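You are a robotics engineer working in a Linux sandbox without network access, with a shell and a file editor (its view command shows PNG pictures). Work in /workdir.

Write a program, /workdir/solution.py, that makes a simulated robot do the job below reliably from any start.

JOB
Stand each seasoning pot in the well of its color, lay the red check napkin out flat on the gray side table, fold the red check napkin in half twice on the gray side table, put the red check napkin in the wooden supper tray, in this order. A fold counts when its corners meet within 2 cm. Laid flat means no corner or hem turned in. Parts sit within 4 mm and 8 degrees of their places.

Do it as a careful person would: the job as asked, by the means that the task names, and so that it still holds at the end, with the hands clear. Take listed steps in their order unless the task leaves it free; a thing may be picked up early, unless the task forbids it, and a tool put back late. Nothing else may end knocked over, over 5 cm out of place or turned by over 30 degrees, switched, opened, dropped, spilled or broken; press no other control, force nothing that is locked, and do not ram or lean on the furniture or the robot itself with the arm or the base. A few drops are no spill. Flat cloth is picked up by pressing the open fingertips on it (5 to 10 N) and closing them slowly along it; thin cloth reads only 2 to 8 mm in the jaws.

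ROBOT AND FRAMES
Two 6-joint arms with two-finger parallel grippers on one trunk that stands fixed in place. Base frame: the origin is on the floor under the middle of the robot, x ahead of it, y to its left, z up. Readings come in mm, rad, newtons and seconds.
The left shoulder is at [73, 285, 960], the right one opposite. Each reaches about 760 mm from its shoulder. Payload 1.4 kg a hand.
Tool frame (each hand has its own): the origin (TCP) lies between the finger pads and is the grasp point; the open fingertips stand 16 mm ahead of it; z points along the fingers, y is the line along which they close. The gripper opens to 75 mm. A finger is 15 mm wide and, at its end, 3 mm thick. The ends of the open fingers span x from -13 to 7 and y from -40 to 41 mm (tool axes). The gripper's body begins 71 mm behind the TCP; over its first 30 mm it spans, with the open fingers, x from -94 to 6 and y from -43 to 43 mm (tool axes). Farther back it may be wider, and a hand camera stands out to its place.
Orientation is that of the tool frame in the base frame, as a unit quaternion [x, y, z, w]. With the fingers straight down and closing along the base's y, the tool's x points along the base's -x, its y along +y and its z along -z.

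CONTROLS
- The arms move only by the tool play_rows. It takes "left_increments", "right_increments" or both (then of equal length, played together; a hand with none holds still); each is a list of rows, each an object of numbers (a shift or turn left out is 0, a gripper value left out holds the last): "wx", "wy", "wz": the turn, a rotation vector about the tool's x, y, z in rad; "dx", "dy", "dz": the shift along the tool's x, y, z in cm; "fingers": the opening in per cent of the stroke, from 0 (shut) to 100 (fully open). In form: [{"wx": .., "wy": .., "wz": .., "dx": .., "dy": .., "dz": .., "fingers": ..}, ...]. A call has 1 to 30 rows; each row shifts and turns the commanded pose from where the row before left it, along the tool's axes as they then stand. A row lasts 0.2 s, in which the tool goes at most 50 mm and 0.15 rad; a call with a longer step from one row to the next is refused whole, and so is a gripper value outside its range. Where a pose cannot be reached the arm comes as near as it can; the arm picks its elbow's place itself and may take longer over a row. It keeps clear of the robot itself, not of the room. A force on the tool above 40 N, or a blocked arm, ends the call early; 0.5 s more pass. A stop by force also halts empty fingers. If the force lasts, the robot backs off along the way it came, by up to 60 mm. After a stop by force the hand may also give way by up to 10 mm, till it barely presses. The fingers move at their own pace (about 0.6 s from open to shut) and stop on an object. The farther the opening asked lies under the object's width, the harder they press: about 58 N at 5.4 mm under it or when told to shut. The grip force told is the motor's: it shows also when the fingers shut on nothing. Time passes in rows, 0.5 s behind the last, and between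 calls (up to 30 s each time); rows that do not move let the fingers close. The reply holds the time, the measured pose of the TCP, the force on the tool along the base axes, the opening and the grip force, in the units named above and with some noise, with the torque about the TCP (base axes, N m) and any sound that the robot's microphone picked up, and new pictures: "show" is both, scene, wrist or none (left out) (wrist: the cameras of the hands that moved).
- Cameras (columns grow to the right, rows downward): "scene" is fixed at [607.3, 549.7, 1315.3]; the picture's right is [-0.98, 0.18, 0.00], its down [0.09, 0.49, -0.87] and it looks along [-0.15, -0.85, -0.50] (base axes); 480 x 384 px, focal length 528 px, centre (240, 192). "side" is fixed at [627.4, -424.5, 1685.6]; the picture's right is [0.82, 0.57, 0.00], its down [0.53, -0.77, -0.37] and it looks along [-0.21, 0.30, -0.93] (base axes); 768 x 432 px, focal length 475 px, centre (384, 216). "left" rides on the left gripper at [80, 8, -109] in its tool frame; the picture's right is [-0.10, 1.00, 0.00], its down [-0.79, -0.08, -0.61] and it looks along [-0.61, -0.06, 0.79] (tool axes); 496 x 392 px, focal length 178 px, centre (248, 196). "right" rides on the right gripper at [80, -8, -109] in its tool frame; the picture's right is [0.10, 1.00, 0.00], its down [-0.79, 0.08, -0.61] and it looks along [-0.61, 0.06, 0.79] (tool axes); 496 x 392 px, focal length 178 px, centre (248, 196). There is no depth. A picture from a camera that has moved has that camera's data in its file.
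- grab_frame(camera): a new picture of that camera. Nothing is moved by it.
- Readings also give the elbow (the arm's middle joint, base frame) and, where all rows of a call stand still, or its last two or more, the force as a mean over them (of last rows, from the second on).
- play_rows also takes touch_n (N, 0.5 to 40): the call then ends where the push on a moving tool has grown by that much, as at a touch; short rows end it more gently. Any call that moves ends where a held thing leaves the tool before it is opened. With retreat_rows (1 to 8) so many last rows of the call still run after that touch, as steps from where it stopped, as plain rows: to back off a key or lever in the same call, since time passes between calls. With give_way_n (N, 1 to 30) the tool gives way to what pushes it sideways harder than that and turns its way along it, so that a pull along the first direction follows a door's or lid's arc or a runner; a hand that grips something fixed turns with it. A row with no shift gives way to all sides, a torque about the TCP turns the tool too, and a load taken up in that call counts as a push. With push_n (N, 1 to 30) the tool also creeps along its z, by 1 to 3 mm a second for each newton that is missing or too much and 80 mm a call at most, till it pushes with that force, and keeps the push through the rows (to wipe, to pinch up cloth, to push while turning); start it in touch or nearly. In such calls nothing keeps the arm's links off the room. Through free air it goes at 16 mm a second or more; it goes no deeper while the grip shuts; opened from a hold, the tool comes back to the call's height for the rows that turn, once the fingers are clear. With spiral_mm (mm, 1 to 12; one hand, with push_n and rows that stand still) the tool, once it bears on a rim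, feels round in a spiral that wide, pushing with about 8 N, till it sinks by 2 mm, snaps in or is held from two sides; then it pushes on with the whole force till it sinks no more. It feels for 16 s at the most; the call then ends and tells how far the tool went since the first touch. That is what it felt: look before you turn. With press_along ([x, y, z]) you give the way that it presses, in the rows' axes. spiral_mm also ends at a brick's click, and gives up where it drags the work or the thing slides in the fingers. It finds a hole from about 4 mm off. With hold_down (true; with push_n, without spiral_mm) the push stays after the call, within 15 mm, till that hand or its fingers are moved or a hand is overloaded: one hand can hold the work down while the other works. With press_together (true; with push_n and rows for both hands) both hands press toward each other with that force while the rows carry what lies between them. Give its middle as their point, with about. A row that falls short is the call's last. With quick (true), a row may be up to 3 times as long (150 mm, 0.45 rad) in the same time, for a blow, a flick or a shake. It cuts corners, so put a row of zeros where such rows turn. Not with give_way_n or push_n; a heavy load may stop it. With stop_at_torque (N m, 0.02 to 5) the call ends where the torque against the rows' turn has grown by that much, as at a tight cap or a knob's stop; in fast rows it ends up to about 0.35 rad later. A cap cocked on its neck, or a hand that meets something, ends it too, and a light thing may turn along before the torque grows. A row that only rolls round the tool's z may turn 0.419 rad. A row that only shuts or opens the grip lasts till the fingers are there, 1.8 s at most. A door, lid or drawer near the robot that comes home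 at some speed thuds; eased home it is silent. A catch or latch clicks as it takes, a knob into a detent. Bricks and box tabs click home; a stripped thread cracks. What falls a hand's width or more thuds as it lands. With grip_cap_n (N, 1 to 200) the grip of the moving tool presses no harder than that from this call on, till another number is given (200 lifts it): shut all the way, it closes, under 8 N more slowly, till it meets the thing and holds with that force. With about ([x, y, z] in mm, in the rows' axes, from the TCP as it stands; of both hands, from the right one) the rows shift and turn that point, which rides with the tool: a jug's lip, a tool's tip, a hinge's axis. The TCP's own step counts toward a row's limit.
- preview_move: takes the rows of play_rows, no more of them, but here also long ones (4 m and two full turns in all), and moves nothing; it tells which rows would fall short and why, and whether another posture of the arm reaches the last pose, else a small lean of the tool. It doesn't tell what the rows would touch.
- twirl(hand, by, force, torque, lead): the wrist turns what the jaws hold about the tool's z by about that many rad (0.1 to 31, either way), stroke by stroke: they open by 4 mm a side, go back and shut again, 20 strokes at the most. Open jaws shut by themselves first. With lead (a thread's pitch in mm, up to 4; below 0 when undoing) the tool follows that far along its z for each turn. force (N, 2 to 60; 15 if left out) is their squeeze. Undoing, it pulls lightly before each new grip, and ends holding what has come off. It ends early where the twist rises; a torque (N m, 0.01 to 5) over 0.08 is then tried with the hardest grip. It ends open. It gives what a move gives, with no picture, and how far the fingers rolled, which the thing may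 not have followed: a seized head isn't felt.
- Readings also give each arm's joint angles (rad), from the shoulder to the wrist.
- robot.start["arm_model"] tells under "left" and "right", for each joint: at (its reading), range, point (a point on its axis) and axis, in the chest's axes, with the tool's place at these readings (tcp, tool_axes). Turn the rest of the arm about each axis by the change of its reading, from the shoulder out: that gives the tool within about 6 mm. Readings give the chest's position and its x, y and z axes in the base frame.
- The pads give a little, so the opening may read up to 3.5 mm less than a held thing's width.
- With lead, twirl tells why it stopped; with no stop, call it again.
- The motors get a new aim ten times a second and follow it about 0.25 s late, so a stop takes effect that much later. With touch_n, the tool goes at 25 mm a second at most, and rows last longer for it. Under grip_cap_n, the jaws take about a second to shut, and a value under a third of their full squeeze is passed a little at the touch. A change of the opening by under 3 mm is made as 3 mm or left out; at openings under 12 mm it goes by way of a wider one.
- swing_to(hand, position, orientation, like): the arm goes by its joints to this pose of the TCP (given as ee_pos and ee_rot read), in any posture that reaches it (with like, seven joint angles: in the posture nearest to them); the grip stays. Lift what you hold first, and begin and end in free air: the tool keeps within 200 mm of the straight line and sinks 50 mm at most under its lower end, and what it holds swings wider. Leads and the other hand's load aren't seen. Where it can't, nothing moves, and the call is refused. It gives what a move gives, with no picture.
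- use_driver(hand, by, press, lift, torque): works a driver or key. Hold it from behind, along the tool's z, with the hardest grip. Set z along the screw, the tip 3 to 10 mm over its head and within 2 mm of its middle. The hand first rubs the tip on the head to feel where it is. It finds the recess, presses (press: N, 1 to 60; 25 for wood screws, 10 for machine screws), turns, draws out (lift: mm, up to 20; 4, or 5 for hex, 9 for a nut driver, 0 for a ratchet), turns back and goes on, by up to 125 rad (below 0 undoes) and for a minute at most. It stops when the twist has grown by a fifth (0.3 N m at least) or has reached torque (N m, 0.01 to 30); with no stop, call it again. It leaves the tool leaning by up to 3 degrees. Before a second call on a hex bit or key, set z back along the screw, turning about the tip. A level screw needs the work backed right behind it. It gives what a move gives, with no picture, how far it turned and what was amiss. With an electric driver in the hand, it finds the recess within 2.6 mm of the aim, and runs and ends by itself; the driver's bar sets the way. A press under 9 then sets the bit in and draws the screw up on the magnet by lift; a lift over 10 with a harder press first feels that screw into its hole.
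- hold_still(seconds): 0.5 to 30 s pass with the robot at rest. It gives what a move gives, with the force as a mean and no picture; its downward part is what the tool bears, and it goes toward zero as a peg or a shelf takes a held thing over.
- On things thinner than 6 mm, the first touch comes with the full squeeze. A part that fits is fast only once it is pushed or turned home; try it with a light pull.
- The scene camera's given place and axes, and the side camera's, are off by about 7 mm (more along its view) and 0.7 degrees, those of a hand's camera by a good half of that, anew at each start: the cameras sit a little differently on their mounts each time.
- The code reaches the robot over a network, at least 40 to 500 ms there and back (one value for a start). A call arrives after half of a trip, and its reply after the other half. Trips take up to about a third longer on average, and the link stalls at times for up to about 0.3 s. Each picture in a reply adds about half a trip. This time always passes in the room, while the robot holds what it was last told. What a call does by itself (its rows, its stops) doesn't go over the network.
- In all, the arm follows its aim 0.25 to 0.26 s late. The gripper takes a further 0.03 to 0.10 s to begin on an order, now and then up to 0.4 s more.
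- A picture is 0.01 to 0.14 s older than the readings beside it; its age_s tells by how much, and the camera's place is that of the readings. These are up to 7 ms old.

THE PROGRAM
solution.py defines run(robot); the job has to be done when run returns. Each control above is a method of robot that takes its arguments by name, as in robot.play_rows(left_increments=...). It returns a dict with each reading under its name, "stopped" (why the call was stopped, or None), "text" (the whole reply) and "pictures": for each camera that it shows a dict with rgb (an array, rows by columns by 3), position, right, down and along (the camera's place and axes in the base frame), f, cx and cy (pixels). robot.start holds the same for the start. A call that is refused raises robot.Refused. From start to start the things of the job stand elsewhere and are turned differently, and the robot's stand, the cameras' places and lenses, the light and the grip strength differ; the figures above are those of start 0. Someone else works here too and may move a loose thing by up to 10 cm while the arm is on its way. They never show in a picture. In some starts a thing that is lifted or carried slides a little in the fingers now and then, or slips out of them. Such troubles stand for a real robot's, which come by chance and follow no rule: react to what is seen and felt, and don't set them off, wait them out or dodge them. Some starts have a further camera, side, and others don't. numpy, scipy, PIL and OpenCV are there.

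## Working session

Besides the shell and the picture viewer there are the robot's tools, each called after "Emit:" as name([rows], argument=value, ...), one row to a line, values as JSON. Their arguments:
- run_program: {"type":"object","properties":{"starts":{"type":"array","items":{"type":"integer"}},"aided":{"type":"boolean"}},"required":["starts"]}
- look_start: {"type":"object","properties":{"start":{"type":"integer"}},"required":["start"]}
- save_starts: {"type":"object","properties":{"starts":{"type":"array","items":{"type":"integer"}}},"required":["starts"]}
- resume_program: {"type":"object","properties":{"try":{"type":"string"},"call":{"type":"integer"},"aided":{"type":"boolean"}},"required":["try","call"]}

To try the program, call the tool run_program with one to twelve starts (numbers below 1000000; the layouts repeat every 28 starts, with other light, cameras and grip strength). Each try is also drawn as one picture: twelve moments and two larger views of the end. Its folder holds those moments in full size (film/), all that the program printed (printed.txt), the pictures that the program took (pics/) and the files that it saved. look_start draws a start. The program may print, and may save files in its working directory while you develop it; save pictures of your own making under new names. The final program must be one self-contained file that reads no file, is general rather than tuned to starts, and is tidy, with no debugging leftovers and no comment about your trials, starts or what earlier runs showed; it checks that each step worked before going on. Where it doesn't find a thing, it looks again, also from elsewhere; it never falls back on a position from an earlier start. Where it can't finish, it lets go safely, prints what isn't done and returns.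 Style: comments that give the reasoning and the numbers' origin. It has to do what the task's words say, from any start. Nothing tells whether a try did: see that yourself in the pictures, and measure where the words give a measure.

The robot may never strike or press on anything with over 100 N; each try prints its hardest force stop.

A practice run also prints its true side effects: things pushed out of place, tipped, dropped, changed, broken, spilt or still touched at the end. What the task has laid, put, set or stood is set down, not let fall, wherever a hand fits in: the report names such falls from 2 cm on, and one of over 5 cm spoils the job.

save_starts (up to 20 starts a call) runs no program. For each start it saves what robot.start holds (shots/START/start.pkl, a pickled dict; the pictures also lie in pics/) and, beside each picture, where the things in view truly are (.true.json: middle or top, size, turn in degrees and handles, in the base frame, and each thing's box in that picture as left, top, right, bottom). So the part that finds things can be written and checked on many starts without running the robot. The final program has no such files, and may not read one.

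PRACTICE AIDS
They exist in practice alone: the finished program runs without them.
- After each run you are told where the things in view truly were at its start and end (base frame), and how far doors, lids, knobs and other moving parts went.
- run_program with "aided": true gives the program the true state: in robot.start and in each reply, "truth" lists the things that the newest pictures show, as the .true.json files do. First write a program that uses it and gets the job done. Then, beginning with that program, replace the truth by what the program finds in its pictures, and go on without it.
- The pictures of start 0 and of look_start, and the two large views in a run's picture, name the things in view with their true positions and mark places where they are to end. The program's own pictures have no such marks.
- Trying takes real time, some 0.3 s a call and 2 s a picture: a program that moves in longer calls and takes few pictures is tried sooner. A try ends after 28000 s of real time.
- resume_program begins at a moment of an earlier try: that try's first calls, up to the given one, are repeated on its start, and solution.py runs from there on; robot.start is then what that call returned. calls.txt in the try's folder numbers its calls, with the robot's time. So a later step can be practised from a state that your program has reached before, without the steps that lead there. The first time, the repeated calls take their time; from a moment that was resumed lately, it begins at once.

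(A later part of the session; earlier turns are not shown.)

```bash
cd /workdir; cat src/10_geometry.py src/20_view.py src/40_rig.py
```

```text
import re

import cv2
import numpy as np
from scipy.spatial.transform import Rotation

# ---------------------------------------------------------------- dimensions
# All lengths are in mm. The sizes of the things were measured once, in pictures of them.
TABLE_Z = 740.0
TRAY_HALF = np.array([144.0, 114.0])   # outside; the wells are at the -x end
TRAY_RIM_Z, TRAY_FLOOR_Z, RING_Z = 764.0, 745.0, 762.0
BAY, BAY_HALF = np.array([27.0, 0, TRAY_FLOOR_Z]), np.array([109.0, 106.0])   # the compartment beside the wells
RING_RADIUS = 24.5
WELLS = np.array([[-111.2, (k - 1.5) * 54.33, RING_Z] for k in range(4)])
POT_RADIUS, POT_HEIGHT = 17.0, 57.0
# The tray stands in a corner of the room. In its frame: the wall behind it (x), the wall to its
# right (y), and the front, right side and top of boxes round other people's things and their leaning
# card on the table's left.
WALLS = (164.0, -170.0)
NEIGHBOURS = ((-250, 513, 750), (-45, 522, 810), (-135, 598, 830), (-135, 690, 905), (50, 535, 1100))

# The arms, from robot.start["arm_model"]; its third joint is fixed and is left out.
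SIDE = {"left": 1, "right": -1}
JOINT_MIN = np.array([-2.58, -1.535, 0.45, -1.535, 0.035, -2.059])   # 0.45: elbow nearly straight
JOINT_MAX = np.array([2.58, 2.059, 3.054, 1.535, 3.106, 2.059])
UPPER_ARM, FOREARM, WRIST_LINK = 264.0, np.array([245.0, 0, 60]), 74.0
WRIST_TO_TCP = np.array([-44.0, 0, -166.3])
DOWN = np.diag([-1.0, 1, -1])          # fingers straight down, closing along y
UP = np.array([0.0, 0, 1])
OTHER = {"left": "right", "right": "left"}
TRUNK_X, TRUNK_Z = 150.0, 1030.0       # a hand behind and below these meets the robot's trunk


class Trouble(Exception):
    """A step cannot be done as planned."""


# ------------------------------------------------------------------ geometry
def rot(v):
    return cv2.Rodrigues(np.asarray(v, float))[0]


def rotvec(R):
    return Rotation.from_matrix(R).as_rotvec()


def rot_x(a):
    return rot([a, 0, 0])


def rot_y(a):
    return rot([0, a, 0])


def rot_z(a):
    return rot([0, 0, a])


def unit(v):
    v = np.asarray(v, float)
    return v / (np.linalg.norm(v, axis=-1, keepdims=True) + 1e-9)


def ramp(x, zero, one):
    return np.clip((x - zero) / (one - zero), 0, 1)


def at(xy, z):
    return np.array([xy[0], xy[1], z], float)


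def wrap(degrees):
    return (degrees + 180) % 360 - 180


def towards(degrees):
    return np.array([np.cos(np.radians(degrees)), np.sin(np.radians(degrees)), 0])


def bearing(d):
    return np.degrees(np.arctan2(d[1], d[0]))


def aim(heading, lean=0.0):
    """Tool orientation with a level closing line: the fingers lean from straight down
    towards `heading` (both in degrees), and the camera is on the side they lean away from."""
    return rot_z(np.radians(heading)) @ rot_y(-np.radians(lean)) @ DOWN


def arm_base(hand):
    return np.array([60.0, 300.0 * SIDE[hand], 960.0])


def outward(hand, point):
    return unit(at(point - arm_base(hand), 0))


def forward(hand, q):
    """TCP position and orientation, and the places of shoulder, elbow and the two wrist joints."""
    s = -SIDE[hand]
    R = rot_z(s * q[0])
    joints = [arm_base(hand) + 20 * R[:, 0]]
    for turn, link in ((q[1], UPPER_ARM * UP), (q[2] - np.pi / 2, FOREARM),
                       (q[3] - np.pi / 2, -WRIST_LINK * UP)):
        R = R @ rot_y(turn)
        joints.append(joints[-1] + R @ link)
    R = R @ rot_x(-s * (q[4] - np.pi / 2)) @ rot_z(-s * q[5])
    return joints[-1] + R @ WRIST_TO_TCP, R @ DOWN, np.array(joints)


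def posture(hand, p, R):
    """Joint angles of the elbow-up posture, which are NaN where the arm is too short, and the
    places of the elbow and the two wrist joints. Here and below, poses may be stacked."""
    s = -SIDE[hand]
    M = R @ DOWN
    palm = p - M @ WRIST_TO_TCP
    x, y, z = np.moveaxis(palm - arm_base(hand), -1, 0)
    out = unit(np.stack([x, y, 0 * x], -1))
    along, across = (np.einsum("...i,...ij->j...", axis, M) for axis in (out, np.cross(UP, out)))
    pitch = np.arctan2(along[2], M[..., 2, 2])
    r, z = np.hypot(x, y) - 20 + WRIST_LINK * np.sin(pitch), z + WRIST_LINK * np.cos(pitch)
    a, b, c = UPPER_ARM, np.linalg.norm(FOREARM), np.hypot(r, z)
    shoulder = np.arctan2(r, z) - np.arccos(np.clip((a * a + c * c - b * b) / (2 * a * c), -1, 1))
    elbow = np.arccos(np.clip((c * c - a * a - b * b) / (2 * a * b), -1, 1)) + np.arctan2(FOREARM[2], FOREARM[0])
    q = np.stack([s * np.arctan2(y, x), shoulder, elbow, pitch - shoulder - elbow + np.pi,
                  np.pi / 2 + s * np.arcsin(np.clip(across[2], -1, 1)), -s * np.arctan2(across[0], across[1])], -1)

    def link(length, angle):
        return length * (np.sin(angle)[..., None] * out + np.cos(angle)[..., None] * UP)

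    places = arm_base(hand) + 20 * out + link(UPPER_ARM, shoulder), palm + link(WRIST_LINK, pitch), palm
    return np.where(((50 < c) & (c < a + b))[..., None], q, np.nan), places


def inverse(hand, p, R):
    q = posture(hand, p, R)[0]
    return None if np.isnan(q[0]) else q


HOME_JOINTS = inverse("right", np.array([290.0, -285, 980]), DOWN)


def between(a, b, t):
    """The pose at fraction t of the straight way from pose a to pose b."""
    return a[0] + t * (b[0] - a[0]), a[1] @ rot(t * rotvec(a[1].T @ b[1]))


def finger_hull(sign, opening):
    """Corners of one wedge-shaped finger in the tool frame."""
    half = opening / 2
    return np.array([[7, half, 16], [7, half + 3, 16], [-13, half, 16], [-13, half + 3, 16],
                     [7, half, -65], [7, half + 29, -58], [-94, half, -71],
                     [-94, half + 7, -71]]) * [1, sign, 1]


HAND_BODY = np.array([[x, y, z] for x, z in ((-94, -68), (8, -68), (0, -130)) for y in (-56, 56)], float)


FINGER_POINTS = 32


def carried(pose, points):
    """Points of the tool frame in the base frame."""
    return pose[0][..., None, :] + points @ np.swapaxes(pose[1], -1, -2)


def hand_points(hand, pose, opening):
    """Points that outline the fingers (the first FINGER_POINTS their ends), the body, the camera and the wrist."""
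    hulls = np.array([finger_hull(1, opening), finger_hull(-1, opening)])
    fingers = (hulls[:, :4] + np.linspace(0, 1, 9)[:, None, None, None] * (hulls[:, 4:] - hulls[:, :4])).reshape(-1, 3)
    rail = [[-96, y, -54] for y in (-45, -15, 15, 45)]
    camera = [[x, y + 8 * SIDE[hand], z] for x, z in ((70, -85), (108, -110), (85, -150)) for y in (-25, 0, 25)]
    # A motor stands out from the wrist by 95 mm, away from the shoulder.
    palm = pose[0] - pose[1] @ DOWN @ WRIST_TO_TCP
    out = unit((palm - arm_base(hand)) * [1, 1, 0])
    motor = [palm + x * out + y * np.cross(UP, out) for x, y in ((95, -30), (95, 30), (0, -45), (0, 45))]
    return np.concatenate([carried(pose, np.vstack([fingers, HAND_BODY, rail, camera])), np.stack(motor, -2)], -2)


def arm_balls(hand, pose):
    """Balls (rows of x, y, z, radius) that enclose the fingers, the hand's body, its camera, the wrist
    and the forearm, with the margin that the robot itself keeps between its arms."""
    elbow, wrist, palm = posture(hand, *pose)[1]
    parts = np.array([[-3, 0, 0, 24], [-22, 0, -32, 44], [-66, 24, -78, 46], [-66, -24, -78, 46], [-20, 24, -85, 46],
                      [-20, -24, -85, 46], [-44, 0, -150, 58], [82, 8 * SIDE[hand], -115, 46]], float)
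    motor = palm + 62 * unit((palm - arm_base(hand)) * [1, 1, 0])
    links = np.stack([motor] + [wrist + t * (elbow - wrist) for t in (0, 0.25, 0.5, 0.75, 1)], -2)
    centres = np.concatenate([carried(pose, parts[:, :3]), links], -2)
    return np.concatenate([centres, 0 * centres[..., :1] + np.r_[parts[:, 3], [46] * 6][:, None]], -1)


def gap_between(a, b):
    """The least gap between two sets of balls; leading axes are broadcast."""
    a, b = a[..., :, None, :], b[..., None, :, :]
    return (np.linalg.norm(a[..., :3] - b[..., :3], axis=-1) - a[..., 3] - b[..., 3]).min((-1, -2))


# ------------------------------------------------------------------ pictures
def sample(image, uv):
    """Bilinear look-up at picture points of any shape; zero outside the picture."""
    flat = np.clip(np.asarray(uv, np.float32).reshape(-1, 2) - 0.5, -1e4, 1e4)
    padded = np.zeros((-(-max(len(flat), 1) // 1000) * 1000, 2), np.float32)
    padded[:len(flat)] = flat
    values = cv2.remap(image, padded.reshape(-1, 1000, 2), None, cv2.INTER_LINEAR)
    return values.reshape((-1,) + image.shape[2:])[:len(flat)].reshape(np.shape(uv)[:-1] + image.shape[2:])


def project(camera, points):
    p, R, f, centre = camera
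    d = (np.asarray(points, float) - p) @ R
    return centre + f * d[..., :2] / np.maximum(d[..., 2:], 1e-3)


def chroma(image):
    """log(R/G) and log(G/B): colour that does not depend on how brightly a thing is lit."""
    log = np.log(np.maximum(image, 1))
    return log[..., 0] - log[..., 1], log[..., 1] - log[..., 2]


class View:
    """One picture, white-balanced, with the readings that belong to it."""

    def __init__(self, name, picture, reading):
        self.name = name
        image = picture["rgb"].astype(np.float32) + 4
        u, v = chroma(image)
        # The table and the walls are gray and fill most of every picture.
        gray = (abs(u) < 0.25) & (abs(v) < 0.25) & (image[..., 1] > 55)
        if gray.sum() > 500:
            image *= np.exp([-np.median(u[gray]), 0, np.median(v[gray])]).astype(np.float32)
        self.image = image
        u, v = chroma(cv2.GaussianBlur(image, (0, 0), 0.7))
        # The tray's wood has u about 0.4 and v about 0.6; red things have v near 0.
        self.wood = (ramp(v, 0.22, 0.36) * ramp(u, 0.08, 0.2) * ramp(u - v, 0.3, 0.12)).astype(np.float32)
        axes = np.array([picture["right"], picture["down"], picture["along"]], float).T
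        self.told = (np.array(picture["position"], float), Rotation.from_matrix(axes).as_matrix(),
                     picture["f"], np.array([picture["cx"], picture["cy"]]))
        self.camera = self.told
        self.free = np.ones(image.shape[:2], np.float32)
        if name in SIDE:
            self.joints = np.delete(reading[name + "_joint angles"], 2)
            self.read = read_pose(reading, name)
            self.tool = self.read
            self.opening = reading[name + "_gripper_width"]

    def project(self, points):
        return project(self.camera, points)

    def on_plane(self, uv, z):
        p, R, f, centre = self.camera
        uv = (np.asarray(uv, float) - centre) / f
        ray = np.concatenate([uv, np.ones(uv.shape[:-1] + (1,))], -1) @ R.T
        return p + ray * (z - p[2]) / np.minimum(ray[..., 2:], -1e-3)

    def hide(self, points, margin=3):
        """Mark the outline of a convex body as not to be looked at."""
        p, R = self.camera[:2]
        if np.all((points - p) @ R[:, 2] > 5):
            hull = cv2.convexHull(np.clip(self.project(points), -5e3, 5e3).astype(np.int32))
            cv2.fillConvexPoly(self.free, hull, 0)
            cv2.polylines(self.free, [hull], True, 0, 2 * margin)

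    def hide_hand(self, tool, opening, margin=3):
        p, R = tool
        for part in (finger_hull(1, opening), finger_hull(-1, opening), HAND_BODY):
            self.hide(p + part @ R.T, margin)

    def normals(self, points, tangents, inward):
        """Where edge points show, and the edges' normals in the picture, on the side of `inward`."""
        uv = self.project(points)
        t = unit(self.project(points + tangents) - uv)
        n = np.c_[-t[:, 1], t[:, 0]]
        return uv, n * np.sign(((self.project(points + inward) - uv) * n).sum(1))[:, None]

    def edges(self, inside, uv, n, reach):
        """Search along normals for the step from a region (`inside`, 0 to 1, behind the normal)
        to anything else. Returns the sub-pixel places and which were found."""
        s = np.arange(-reach - 2, reach + 2.01, 0.5)
        line = uv[:, None] + s[None, :, None] * n[:, None]
        colour, region, free = sample(self.image, line), sample(inside, line), sample(self.free, line) > 0.99
        i = np.arange(4, len(s) - 4)
        step = np.linalg.norm(colour[:, i + 1] - colour[:, i - 1], axis=2) / (colour[:, i].mean(2) + 20)
        score = (step * np.maximum(region[:, i - 4], region[:, i - 3])
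                 * (1 - np.minimum(region[:, i + 4], region[:, i + 3]))
                 * free[:, i - 4] * free[:, i + 4] * np.exp(-0.5 * (s[i] / reach) ** 2))
        k = i[score.argmax(1)]
        # The edge lies where the colour has gone half of the way from one side to the other.
        piece = colour[np.arange(len(uv))[:, None], k[:, None] + np.arange(-3, 4)]
        change = piece[:, -1] - piece[:, 0]
        gone = ((piece - piece[:, :1]) * change[:, None]).sum(2) / ((change ** 2).sum(1)[:, None] + 1e-6)
        offset = s[k] + 1.25 - 0.5 * np.clip(gone[:, 1:-1], 0, 1).sum(1)
        return uv + offset[:, None] * n, score.max(1) > 0.04


def read_pose(reading, hand):
    return np.array(reading[hand + "_ee_pos"], float), Rotation.from_quat(reading[hand + "_ee_rot"]).as_matrix()


# -------------------------------------------------------------------- motion
def increments(poses):
    """The rows that lead from each of these poses to the next."""
    steps = [np.r_[R0.T @ (p1 - p0) / 10, rotvec(R0.T @ R1)] for (p0, R0), (p1, R1) in zip(poses, poses[1:])]
    return [dict(zip(("dx", "dy", "dz", "wx", "wy", "wz"), step.tolist())) for step in steps]


class Rig:
    """Both arms, commanded by true poses: (position, rotation) pairs in the base frame."""

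    def __init__(self, robot):
        self.robot, self.reading = robot, robot.start
        self.command = {hand: read_pose(self.reading, hand) for hand in SIDE}
        self.touched = {}   # hand: its height when a stop or a push last shifted its command
        self.fixed = [name for name in robot.start["pictures"] if name not in SIDE]
        self.cal = Calibration(np.zeros(3), self.fixed + list(SIDE))
        self.room = None   # the tray's frame at the start, which tells where the walls are
        self.pots = {}   # colour: middle of the cap, for the pots that stand somewhere
        self.dice = np.random.default_rng(0)
        self.handled = None   # the colour of the pot that the fingers are meant to touch

    def joints(self, hand):
        return np.delete(self.reading[hand + "_joint angles"], 2)

    def tool(self, hand):
        """Where the hand is."""
        return self.cal.true_tool(hand, self.joints(hand), read_pose(self.reading, hand))

    def goal(self, hand):
        """Where the hand was last told to be."""
        q = inverse(hand, *self.command[hand])
        return self.cal.true_tool(hand, self.joints(hand) if q is None else q, self.command[hand])

    def opening(self, hand):
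        return self.reading[hand + "_gripper_width"]

    def clearance(self, hand, pose, opening=75.0, ignore=None, trunk=True):
        """The least gap between the hand and the trunk or the room, pots included and the table's top left out."""
        points = hand_points(hand, pose, opening)
        x, y, z = np.moveaxis(points, -1, 0)
        u, v, _ = np.moveaxis(within(self.room, points), -1, 0)
        gaps = [WALLS[0] - u, v - WALLS[1]] + trunk * [np.maximum(x - TRUNK_X, z - TRUNK_Z)]
        gaps += [np.max([front - u, right - v, z - top], 0) for front, right, top in NEIGHBOURS]
        gaps += [np.maximum(np.hypot(x - cap[0], y - cap[1]) - POT_RADIUS, z - cap[2] - CAP_RISE)
                 for colour, cap in self.pots.items() if colour != ignore]
        return np.min(gaps, (0, -1))

    def slack(self, hand, pose):
        """How far (rad) the arm stays from its joints' limits in this pose; below 0 out of reach."""
        q = self.cal.read_joints(hand, pose)
        return -1.0 if q is None else min((q - JOINT_MIN).min(), (JOINT_MAX - q).min())

    def play(self, rows, **options):
        """Play rows for one or both hands; returns why they stopped early, or None."""
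        self.reading = self.robot.play_rows(**{hand + "_increments": r for hand, r in rows.items()}, **options)
        lost = self.reading["stopped"] or "push_n" in options or "out of reach" in self.reading["text"]
        for hand in rows:
            p, R = self.command[hand]
            for row in rows[hand]:
                p = p + R @ [10 * row.get(k, 0) for k in ("dx", "dy", "dz")]
                R = R @ rot([row.get(k, 0) for k in ("wx", "wy", "wz")])
            self.command[hand] = p, R
            # A stop or a push shifts the command by an unknown amount. The reading stands in
            # for it, and does so well once the hand has come free of what it touched.
            height = self.tool(hand)[0][2]
            if lost or height > self.touched.get(hand, np.inf) + 8:
                self.command[hand] = read_pose(self.reading, hand)
                self.touched[hand] = height if lost else np.inf
        return self.reading["stopped"]

    def told(self, hand, pose):
        """What to ask for so that the hand truly gets this pose."""
        q = self.cal.read_joints(hand, pose)
        if q is None:
            raise Trouble(f"the {hand} hand does not reach {pose[0].round()}")
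        return forward(hand, q)[:2]

    def allows(self, paths):
        """Whether the robot itself finds that its arms get through these poses and past each other."""
        try:
            text = self.robot.preview_move(**{
                hand + "_increments": increments([self.command[hand]] + [self.told(hand, pose) for pose in poses])
                for hand, poses in paths.items()})["text"]
        except (Trouble, self.robot.Refused) as e:
            LOG('   PREVIEW refused', e)
            return False
        if 'every row' not in text: LOG('   PREVIEW', text[:200])
        return "other arm" not in text and all(float(mm) < 20 for mm in re.findall(r"short by ([\d.]+)", text))

    def move(self, paths, step=40.0, opening=None, **options):
        """Go along straight lines through lists of poses, one list for each hand that moves,
        by `step` mm a row at the most. Returns why the move stopped early, or None."""
        paths = {hand: [self.goal(hand)] + poses for hand, poses in paths.items()}
        counts = np.max([[1 + int(max(np.linalg.norm(p1 - p0) / step, np.linalg.norm(rotvec(R0.T @ R1)) / min(0.13, step / 120)))
                          for (p0, R0), (p1, R1) in zip(poses, poses[1:])] for poses in paths.values()], 0)
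        rows = {}
        for hand, poses in paths.items():
            fine = [between(a, b, (i + 1) / count) for a, b, count in zip(poses, poses[1:], counts) for i in range(count)]
            # The robot keeps clear of itself, but it does not know the room.
            stack = tuple(np.array(part) for part in zip(poses[0], *fine))
            gaps = self.clearance(hand, stack, self.opening(hand) if opening is None else opening, self.handled, trunk=False)
            if gaps.min() < min(0, gaps[0]) - 3:
                raise Trouble(f"the {hand} hand has no way to {poses[-1][0].round()}")
            rows[hand] = increments([self.command[hand]] + [self.told(hand, pose) for pose in fine])
            if opening is not None:
                rows[hand][0]["fingers"] = opening / 0.75
        for first in range(0, counts.sum(), 30):
            if self.play({hand: r[first:first + 30] for hand, r in rows.items()}, **options):
                return self.reading["stopped"]
        return None

    def go(self, paths, **options):
        """A move through free air, where nothing should stop it."""
        stopped = self.move(paths, **options)
        if stopped:
            raise Trouble(stopped)

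    def grip(self, openings, **options):
        self.play({hand: [{"fingers": mm / 0.75}] for hand, mm in openings.items()}, **options)

    def look(self, name):
        """A new picture, placed by the calibration, with the hands masked out."""
        view = View(name, self.robot.grab_frame(camera=name)["pictures"][name], self.reading)
        self.cal.pose_view(view)
        if name in SIDE:
            view.hide_hand(view.tool, view.opening)
        return view

    def travel(self, hand, pose, opening=None, step=40.0):
        """Go from one pose above all things to another, by the roomiest of a few ways."""
        start = self.goal(hand)
        floor = min(start[0][2], pose[0][2])
        hub = np.array([330.0, 240 * SIDE[hand], max(floor, 930)])
        out, back = [(p - 110 * outward(hand, p) + 20 * UP, R) for p, R in (start, pose)]
        ways = [[pose], [(pose[0], start[1]), pose], [(start[0], pose[1]), pose], [back, pose], [out, pose],
                [out, back, pose], [(hub, start[1]), (hub, pose[1]), pose]]
        q0, q1 = inverse(hand, *start), inverse(hand, *pose)
        if q0 is not None and q1 is not None:
            arc = [forward(hand, q)[:2] for q in np.linspace(q0, q1, int(abs(q1 - q0).max() / 0.25) + 2)[1:-1]]
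            ways.append([(at(p, max(p[2], floor)), R) for p, R in arc] + [pose])
        other = arm_balls(OTHER[hand], self.goal(OTHER[hand]))

        def gap(pose):
            return min(self.clearance(hand, pose, self.opening(hand)), gap_between(arm_balls(hand, pose), other) + 10)

        enough = min(20, gap(start) - 2, gap(pose) - 2)

        def room(way):
            poses = [between(a, b, t) for a, b in zip([start] + way, way) for t in np.linspace(0, 1, 4 + 16 // len(way))[1:]]
            if min(self.slack(hand, pose) for pose in poses) < 0:
                return -np.inf
            return min([enough] + [gap(pose) for pose in poses])

        rooms = [room(way) for way in ways]
        while max(rooms) < min(enough, 4) and len(ways) < 80:
            p, R = between(start, pose, self.dice.uniform(0, 0.6))
            p = p + self.dice.normal(0, 70, 3)
            ways.append([(at(p, max(p[2], floor)), R @ rot(self.dice.normal(0, 0.25, 3))), pose])
            rooms.append(room(ways[-1]))
        for k in np.argsort(-np.array(rooms), kind="stable"):
            # A way with ample room needs no second opinion.
            if rooms[k] >= 20 or self.allows({hand: ways[k]}):
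                return self.go({hand: ways[k]}, opening=opening, step=step)
        raise Trouble(f"the {hand} hand has no way to {pose[0].round()}")

    def settle(self, hand, pose, tolerance=0.8):
        """The soft joints come to rest a little off their command; move it until they don't."""
        for _ in range(3):
            miss = pose[0] - self.tool(hand)[0]
            if np.linalg.norm(miss) > tolerance:
                self.go({hand: [(self.goal(hand)[0] + miss, pose[1])]}, step=10)

    def rise(self, hands, mm, **options):
        self.go({hand: [(self.goal(hand)[0] + mm * UP, self.goal(hand)[1])] for hand in hands}, **options)

    def press(self, hand, rows, newtons, **options):
        """Press straight down, however the hand leans."""
        return self.play({hand: rows}, push_n=newtons, press_along=(-self.tool(hand)[1][2]).tolist(), **options)

    def park(self, hand):
        """High up in front of its own shoulder, out of the other hand's way."""
        self.travel(hand, (np.array([215.0, 320 * SIDE[hand], 1000]), aim(0, 5)))

    def park_both(self):
        """The hand that is nearer to the trunk may be in the other one's way."""
        first, second = sorted(SIDE, key=lambda hand: self.tool(hand)[0][0])
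        try:
            self.park(first)
        except Trouble:
            first, second = second, first
            self.park(first)
        self.park(second)

    def look_from(self, hand, pose):
        self.travel(hand, pose)
        return self.look(hand)

    def vantage(self, hand, target, height, heading, lean, tilt=0.0):
        """A pose with the TCP at `height` from which the camera sees `target` just above the
        fingertips. It leans further if the arm is too short, and stands further ahead if the trunk
        is in the way. None if there is no such pose."""
        for more, ahead in [(5 * k, 0) for k in range(9)] + [(0, 20 * k) for k in range(1, 8)]:
            R = aim(heading, lean + more) @ rot_x(np.radians(tilt))
            sight = R @ [-0.33, 0, 0.94]
            camera = R @ [80, 0, -109]
            p = target + sight * (height + camera[2] - target[2]) / sight[2] - camera + [ahead, 0, 0]
            if self.slack(hand, (p, R)) > 0.1 and self.clearance(hand, (p, R)) > 25:
                return p, R
        return None

    def calibrate(self):
        """Find the tray, then look at it with each hand from several sides. Returns the pictures."""
        views = [View(name, picture, self.reading) for name, picture in self.robot.start["pictures"].items()]
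        tray = find_tray(views)
        if tray is None:
            raise Trouble("the tray is not to be seen")
        self.cal.state[:3] = tray
        for view in views:
            if view.name in self.fixed:
                self.cal.see_tray(view, rough=True)
        self.room = self.cal.tray.copy()
        self.park("left")
        tours = {"right": [(-110, 0, 960, 0, 10, 0), (-90, 30, 900, -40, 5, 10), (-100, 60, 940, -30, 15, -10),
                           (-140, 20, 880, 15, 0, -8), (-80, 90, 960, 10, 15, 12)],
                 "left": [(-70, 60, 960, -70, 30, 0), (-90, 60, 900, -45, 35, 12), (-60, 80, 920, -90, 30, -15),
                          (-60, 70, 990, -60, 40, 0), (-70, 90, 880, -65, 25, 5)]}
        seen = []
        for hand, tour in tours.items():
            poses = [self.vantage(hand, place(self.cal.tray, [x, y, 750]), *angles) for x, y, *angles in tour]
            views = [self.look_from(hand, pose) for pose in poses if pose]
            self.cal.see_fingertips(views)
            fits = 0
            for view in views + views[:2]:
                view.free[:] = 1
                self.cal.pose_view(view)
                view.hide_hand(view.tool, view.opening)
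                fits += self.cal.see_tray(view, rough=fits < 2)
            if fits < 2:
                raise Trouble(f"the {hand} hand's camera does not find the tray")
            self.park(hand)
            seen += views
        self.room = self.cal.tray.copy()
        return seen
```

```bash
cd /workdir; cat src/55_pots.py; cat dev/devtools.py dev/cloth3.py; cat dev/t81.py dev/ed.py dev/sights.py; nproc
```

```text
# -------------------------------------------------------------- seating pots
POT_HAND = "right"   # the tray and all places where pots stand are within its reach
GRIP_DEPTH = 6.0     # of the TCP under the cap's dome: the fingertips stay above the tray's rim
CARRY_Z = 817.0      # of a carried pot's foot: over the other pots (802) and the heaped napkin


def well_top(rig, colour):
    """Where the cap of a seated pot is."""
    return place(rig.cal.tray, at(WELLS[COLOURS.index(colour)], TRAY_FLOOR_Z + CAP_HEIGHT))


def survey_pots(rig, colours, height):
    """Look over the whole free table for these pots."""
    spots = ((-200, -50, -15), (-190, 90, 0), (-180, 230, 15), (-150, 370, 35), (-30, 340, 30), (-40, 210, 15))
    poses = [rig.vantage(POT_HAND, place(rig.room, [x, y, TABLE_Z + CAP_HEIGHT]), height, heading, 5)
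             for x, y, heading in spots]
    rig.grip({POT_HAND: 75})
    views = [rig.look_from(POT_HAND, pose) for pose in poses[::-1] if pose]
    for colour in colours:
        rig.pots.pop(colour, None)
    rig.pots.update(find_pots(views, rig.cal.tray, colours))


def plan_pot(rig, colour):
    """How to hold a pot: a merit and the hand's orientations at the pot and at its well. Both have
    the same lean, so that the pot stays upright. Upright fingers are the most exact, but beside
    the wall only a hand that leans towards it has room. None if there is no room at all."""
    plans = []
    for lean in range(0, 49, 8):
        ends = []
        for top, opening, enough in ((rig.pots[colour], 52, 18), (well_top(rig, colour), 44, 9)):
            options = [(-99, 0)]
            for heading in range(-120, 121, 15):
                poses = [(top + (z - GRIP_DEPTH) * UP, aim(heading, lean)) for z in (0, 25, 77)]
                if min(rig.slack(POT_HAND, pose) for pose in poses[::2]) > 0.1:
                    gap = min(rig.clearance(POT_HAND, pose, opening, colour) for pose in poses)
                    options.append((min(gap, enough) - abs(heading) / 90, heading))
            ends.append(max(options))
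        if min(ends)[0] > 2:
            plans.append((ends[0][0] + ends[1][0] - lean / 16, aim(ends[0][1], lean), aim(ends[1][1], lean)))
    return max(plans, key=lambda plan: plan[0], default=None)


def holds_pot(rig):
    return 28 < rig.opening(POT_HAND) < 38   # a pot reads 33


def pick_pot(rig, colour, R):
    """Take the pot by its cap and lift it. Returns where its foot is in the tool frame, or None."""
    top = rig.pots[colour]
    rig.travel(POT_HAND, (top + (77 - GRIP_DEPTH) * UP, R), opening=52)
    # Look from close by: that is more exact, and the pot may have been moved meanwhile.
    fits = []
    for height in (71, 45):
        rig.go({POT_HAND: [(top + height * UP, R)]})
        fits.append(fit_cap(rig.look(POT_HAND), colour, top))
        top = top if fits[-1] is None else fits[-1]
    if all(fit is None for fit in fits):
        rig.rise([POT_HAND], 40)
        return None
    rig.pots[colour] = top
    rig.go({POT_HAND: [(top + 30 * UP, R)]})
    rig.settle(POT_HAND, (top + 30 * UP, R), 1.5)
    if not rig.move({POT_HAND: [(rig.goal(POT_HAND)[0] - (30 + GRIP_DEPTH) * UP, R)]}, step=12):
        rig.grip({POT_HAND: 0}, grip_cap_n=35)
    if not holds_pot(rig):
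        rig.grip({POT_HAND: 52})
        rig.rise([POT_HAND], 77, step=20)
        return None
    p, R = rig.tool(POT_HAND)
    foot = R.T @ (at(top, TABLE_Z) - p) * [1, 0, 1]   # the closing fingers have centred it
    del rig.pots[colour]
    rig.move({POT_HAND: [(rig.goal(POT_HAND)[0] + (CARRY_Z - TABLE_Z) * UP, R)]}, step=15)
    return foot


def look_at_tray(rig, hand):
    """Fit the tray in a new picture of this hand. It is light and may have slid, and leaving
    it some freedom also takes up what the hand strays in just this posture."""
    view = rig.look(hand)
    if holds_pot(rig):
        view.hide(view.tool[0] + np.array([[x, y, z] for x in (-22, 22) for y in (-22, 22) for z in (-50, 15)]))
    rig.cal.loosen_tray(3)
    if not rig.cal.see_tray(view):
        LOG('   tray not fitted', getattr(view, 'stats', None))
        rig.cal.loosen_tray(20)
        rig.cal.see_tray(view, rough=True)
    return view


def let_pot_go(rig):
    """Open just enough to clear the neighbours, and rise."""
    rig.grip({POT_HAND: 44})
    rig.rise([POT_HAND], 75, step=15)


def put_pot(rig, colour, R, foot, origin):
    """Carry the held pot to its well and seat it. If it won't go in, stand it where it was."""
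    def pose(z):
        return at(well_top(rig, colour), z) - R @ foot, R

    def foot_z():
        p, R = rig.tool(POT_HAND)
        return (p + R @ foot)[2]

    def sink(mm):
        rig.move({POT_HAND: [(rig.goal(POT_HAND)[0] - mm * UP, R)]}, step=5)
        LOG('   foot', round(foot_z(), 1), rig.reading['right_ft_force'])

    try:
        rig.travel(POT_HAND, pose(CARRY_Z), step=25)
    except Trouble:
        if not holds_pot(rig):
            return False
        raise
    for feel_round in (False, True):
        look_at_tray(rig, POT_HAND)
        if not holds_pot(rig) or rig.move({POT_HAND: [pose(RING_Z + 7)]}, step=12):
            break
        rig.settle(POT_HAND, pose(RING_Z + 7))
        DEBUG_HOVER(rig, colour, pose(RING_Z + 7), foot)
        # The arm gives by about 1 mm for each newton, so a pot that meets the ring bears lightly.
        sink(15)
        if foot_z() < RING_Z - 2.5:
            sink(foot_z() - TRAY_FLOOR_Z)
        elif feel_round:
            rig.press(POT_HAND, [{}] * 6, 6, spiral_mm=7)
        if holds_pot(rig) and foot_z() < RING_Z - 7:   # the well is 17 deep
            let_pot_go(rig)
            return True
        rig.rise([POT_HAND], CARRY_Z - foot_z(), step=15)
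    if holds_pot(rig):
        rig.travel(POT_HAND, (origin[0] + (CARRY_Z - TABLE_Z) * UP, origin[1]), step=25)
        rig.move({POT_HAND: [(origin[0] + 20 * UP, origin[1])]}, step=12)
        rig.press(POT_HAND, [{}] * 12, 4)
        let_pot_go(rig)
    return False


def unseated_pots(rig):
    """The colours whose cap does not show over its well, seen from two sides if need be."""
    missing = list(COLOURS)
    for heading in (0, -25):
        pose = rig.vantage(POT_HAND, place(rig.cal.tray, [WELLS[0, 0], 0, 800]), 910, heading, 0)
        if missing and pose:
            rig.travel(POT_HAND, pose, opening=75)
            view = look_at_tray(rig, POT_HAND)
            fits = {colour: fit_cap(view, colour, well_top(rig, colour)) for colour in missing}
            LOG('check', {c: None if f is None else (f - well_top(rig, c))[:2].round(1).tolist() for c, f in fits.items()})
            missing = [colour for colour, fit in fits.items()
                       if fit is None or np.linalg.norm(fit - well_top(rig, colour)) > 5]
    return missing


def seat_pots(rig, todo):
    """Seat the pots of these colours, and any others that turn out not to be in their wells."""
    todo, lost = list(todo), True
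    for attempt in range(12):
        if not todo:
            todo = unseated_pots(rig)
            if not todo:
                rig.handled = None
                rig.grip({POT_HAND: 75}, grip_cap_n=200)
                return rig.park(POT_HAND)
            lost = True
        if lost:
            survey_pots(rig, todo, 930 - 20 * (attempt % 3))
            LOG('survey', {c: p[:2].round().tolist() for c, p in rig.pots.items() if c in todo})
        plans = [(plan_pot(rig, colour), colour) for colour in todo if colour in rig.pots]
        # The pot with most room goes first, which makes room for the others.
        plans = sorted((plan for plan in plans if plan[0]), key=lambda plan: -plan[0][0])
        lost = True
        if plans:
            (_, R_pot, R_well), colour = plans[0]
            rig.handled = colour
            LOG('plan', colour, [ANGLES(R) for R in (R_pot, R_well)])
            foot = pick_pot(rig, colour, R_pot)
            origin = (rig.goal(POT_HAND)[0] - (CARRY_Z - TABLE_Z) * UP, R_pot)
            if foot is not None and put_pot(rig, colour, R_well, foot, origin):
                todo.remove(colour)
                rig.pots[colour], lost = well_top(rig, colour), False
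            LOG('done', colour, foot is not None, not lost, rig.reading['t'])
    raise Trouble("not seated: the " + ", ".join(todo) + " pot")


# ---- development only
import pickle, time, os, json
np.set_printoptions(precision=1, suppress=True, linewidth=170)
T0 = time.time()
def save_cal(rig): pickle.dump((rig.cal.state, rig.cal.cov, rig.fixed), open('cal.pkl', 'wb'))
import re
START = int(re.search(r'start(\d+)', os.getcwd()).group(1))
CAL_RUN = None
def dev_rig(robot):
    if robot.start['t'] == 0:
        rig = Rig(robot); rig.calibrate(); save_cal(rig)
        pickle.dump((rig.cal.state, rig.cal.cov, rig.fixed), open(f'/workdir/cache/{START}.pkl', 'wb'))
        return rig
    state, cov, fixed = pickle.load(open(f'/workdir/runs/{CAL_RUN}_start{START}/cal.pkl' if CAL_RUN else f'/workdir/cache/{START}.pkl', 'rb'))
    robot.start['pictures'] = {n: None for n in fixed}
    rig = Rig(robot); rig.cal.state, rig.cal.cov = state, cov; rig.room = rig.cal.tray.copy()
    rig.pots = {c: well_top(rig, c) for c in COLOURS}
    return rig
_look = Rig.look
_n = [0]
def _dev_look(self, name):
    g = self.robot.grab_frame(camera=name)
    view = View(name, g['pictures'][name], self.reading)
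    self.cal.pose_view(view)
    if name in SIDE: view.hide_hand(view.tool, view.opening)
    _n[0] += 1; LAST_TRUTH[0] = g.get('truth')
    os.makedirs('views', exist_ok=True)
    pickle.dump(dict(name=name, picture=g['pictures'][name], reading={k: v for k, v in self.reading.items() if k not in ('pictures', 'truth', 'arm_model')}, camera=view.camera, tool=getattr(view, 'tool', None),
                     tools={h: self.tool(h) for h in SIDE}, truth=g.get('truth'), tray=self.cal.tray.copy()), open(f'views/{_n[0]:03d}_{name}.pkl', 'wb'))
    return view
Rig.look = _dev_look
_logf = open('log.txt', 'a')
def LOG(*a): print(*a, file=_logf, flush=True)
def ANGLES(R):
    d = R @ [0, 1, 0]; return int(round(np.degrees(np.arctan2(-d[0], d[1])))), int(round(np.degrees(np.arccos(-R[2, 2]))))
def DEBUG_HOVER(rig, colour, hover, foot):
    v = rig.look('right'); T = {t['name']: t for t in LAST_TRUTH[0] or [] if 'centre' in t}
    if colour + ' seasoning pot' in T and 'wooden supper tray' in T:
        W = np.array(T['wooden supper tray']['centre'][:2]) + WELLS[COLOURS.index(colour), :2]; P = T[colour + ' seasoning pot']
        p, R = rig.tool('right')
        LOG('hover', colour, 'true off', np.array(P['centre']) - at(W, 797.5), 'tilt', P['tilt'], 'tray', rig.cal.tray[:2] - T['wooden supper tray']['centre'][:2])
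LAST_TRUTH = [None]
_play = Rig.play
def _dev_play(self, rows, **o):
    r = _play(self, rows, **o)
    if r: LOG('   STOP', list(rows), r[:90], self.reading['t'])
    if re.search('short|reach|itself|other', self.reading['text']): LOG('   TEXT', [l[:200] for l in self.reading['text'].split('\n') if re.search('short|reach|itself|other', l)])
    snd = [l for l in self.reading['text'].split('\n') if 'sound' in l or 'heard' in l or 'thud' in l]
    if snd: LOG('   SOUND', snd, self.reading['t'])
    return r
Rig.play = _dev_play


def W(rig, x, y, z): return place(rig.room, [x, y, z])
def NAP(rig, tag=''):
    t = {t['name']: t for t in LAST_TRUTH[0] or [] if 'centre' in t}.get('red check napkin')
    if t is None: LOG('   NAP', tag, None); return
    c = np.array(t['own_corners'], float); rig.corners = c; rig.open = t.get('lies_open') or 0
    LOG('NAP', tag, 'view', _n[0], (c - at(rig.room, 0)).round().astype(int).tolist(), t.get('lies_open'), t.get('top_z'), 'sides', np.linalg.norm(c - np.roll(c, 1, 0), axis=1).round().astype(int).tolist(), 't', rig.reading['t'], 'real', round(time.time() - T0), 'call', _calls[0])
    return c
def DEBUG_LOOK(rig, tag):
    rig.look('scene'); NAP(rig, tag)
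_calls = [0]
def dev_start(robot):
    rig = dev_rig(robot)
    if robot.start['t'] == 0:
        try: seat_pots(rig, COLOURS)
        except Trouble as e: print('POTS', e)
        rig.park('right')
        pickle.dump((rig.cal.state, rig.cal.cov, rig.fixed), open(f'/workdir/cache/{START}.pkl', 'wb'))
    rig.handled = None; rig.grip({'right': 75}, grip_cap_n=200)
    LOG('CLOTH'); return rig

def CORN(rig, tag):
    c = NAP(rig, tag)
    if c is None: return 'none'
    D = np.linalg.norm(c[:, None] - c[None], axis=2); d = np.sort(D[np.triu_indices(4, 1)])
    return d.round().astype(int).tolist()
def FLAT(rig):
    c = rig.corners
    return rig.open > 0.95 and np.linalg.norm(c - np.roll(c, 1, 0), axis=1).min() > 281
def NEXT(specs):
    f = '/workdir/cache/counter'; k = int(open(f).read()); open(f, 'w').write(str(k + 1)); LOG('SPEC', k); return specs[k % len(specs)]
def TRUE(rig, hand='scene'):
    g = rig.robot.grab_frame(camera=hand)
    return np.array([t for t in g['truth'] if t['name'] == 'red check napkin'][0]['own_corners'], float)
def edge_pinch(rig, hand, edge, inw, R, d, newtons):
    opening = d + 14
    p = edge + (d - opening / 2) * inw
    rig.travel(hand, tip_pose(p + 50 * UP, R), opening=opening)
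    touch(rig, hand, p, R, opening, newtons)
    s = np.sign(R[:, 1] @ inw); n = 4
    press_cloth(rig, hand, [{"fingers": f / .75, 'dy': s * opening / n / 20} for f in np.linspace(opening, 0, n + 1)[1:]], newtons)
    p = at(tip(rig, hand), CLOTH_Z); rig.move({hand: [tip_pose(p + 8 * UP, R)]}, step=10)
    LOG('   edge', hand, rig.opening(hand), p - edge); rig.look(hand)
    return p
from sights import *
import lib,time
lib.DEBUG_STATE=lib.DEBUG_JUDGED=lambda *a:0
lib.LOG=lambda *a: print(*a) if a[0].startswith(('OP','   swept')) else 0
for w in sys.argv[1:]:
  r,op=w.split(':')
  for tag,S,nn in list(surveys([r],op+'$'))[:1]:
    rig=kin_rig(int(r.split('start')[1]),S); print('==',tag,nn['lies_open'],rig.room[:2].round())
    N=Napkin(rig); lib.survey_cloth=lambda rig:S; sh=OpenSheet(rig,S); print(sh.insets,[sh.flap(a*sh.left,b*sh.ahead) for a in (1,-1) for b in (-1,1)])
    try:
        N.step(); N.step()
    except Trouble as e: print('TROUBLE',e)
class Ed:
    def __init__(s, f): s.f = '/workdir/src/' + f; s.s = open(s.f).read()
    def sub(s, a, b, all=False):
        assert a in s.s, a
        s.s = s.s.replace(a, b) if all else s.s.replace(a, b, 1); s.save(); return s
    def cut(s, a, b, new=''):
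        i = s.s.index(a); j = s.s.index(b, i) if b else len(s.s); s.s = s.s[:i] + new + s.s[j:]; s.save(); return s
    def save(s): open(s.f, 'w').write(s.s)
# sights(runs, pattern): yields (tag, Sight, truth, tray) of logged surveys
from lib import *
import os
def surveys(runs, pat='.', cond=lambda n: True):
    for d in sum([sorted(glob.glob(f'/workdir/runs/{r}*')) for r in runs], []):
        if not os.path.exists(d + '/log.txt'): continue
        for l in open(d + '/log.txt'):
            m = re.match(r'NAP (\S+) view (\d+)', l)
            if not m or not re.search(pat, m.group(1)): continue
            n = int(m.group(2)); fs = [g for k in range(n - 3, n + 1) for g in glob.glob(f'{d}/views/{k:03d}_[rl]*.pkl')]
            if len(fs) < 4 or 'left' not in fs[0] or any('left' in f for f in fs[1:]): continue
            last = load_view(fs[-1]); nn = last.truth.get('red check napkin')
            if not nn or not cond(nn): continue
            vs = [load_view(f) for f in fs[:-1]] + [last]; t = last.d['tray']
            S = Sight(vs, place(t, [-310, 100, 0]), place(t, [WALLS[0], 520, 0]), CLOTH_Z - 1); S.tray = t; S.views = vs
            yield os.path.basename(d).replace('_start', '_') + ' ' + m.group(1), S, nn
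2
```

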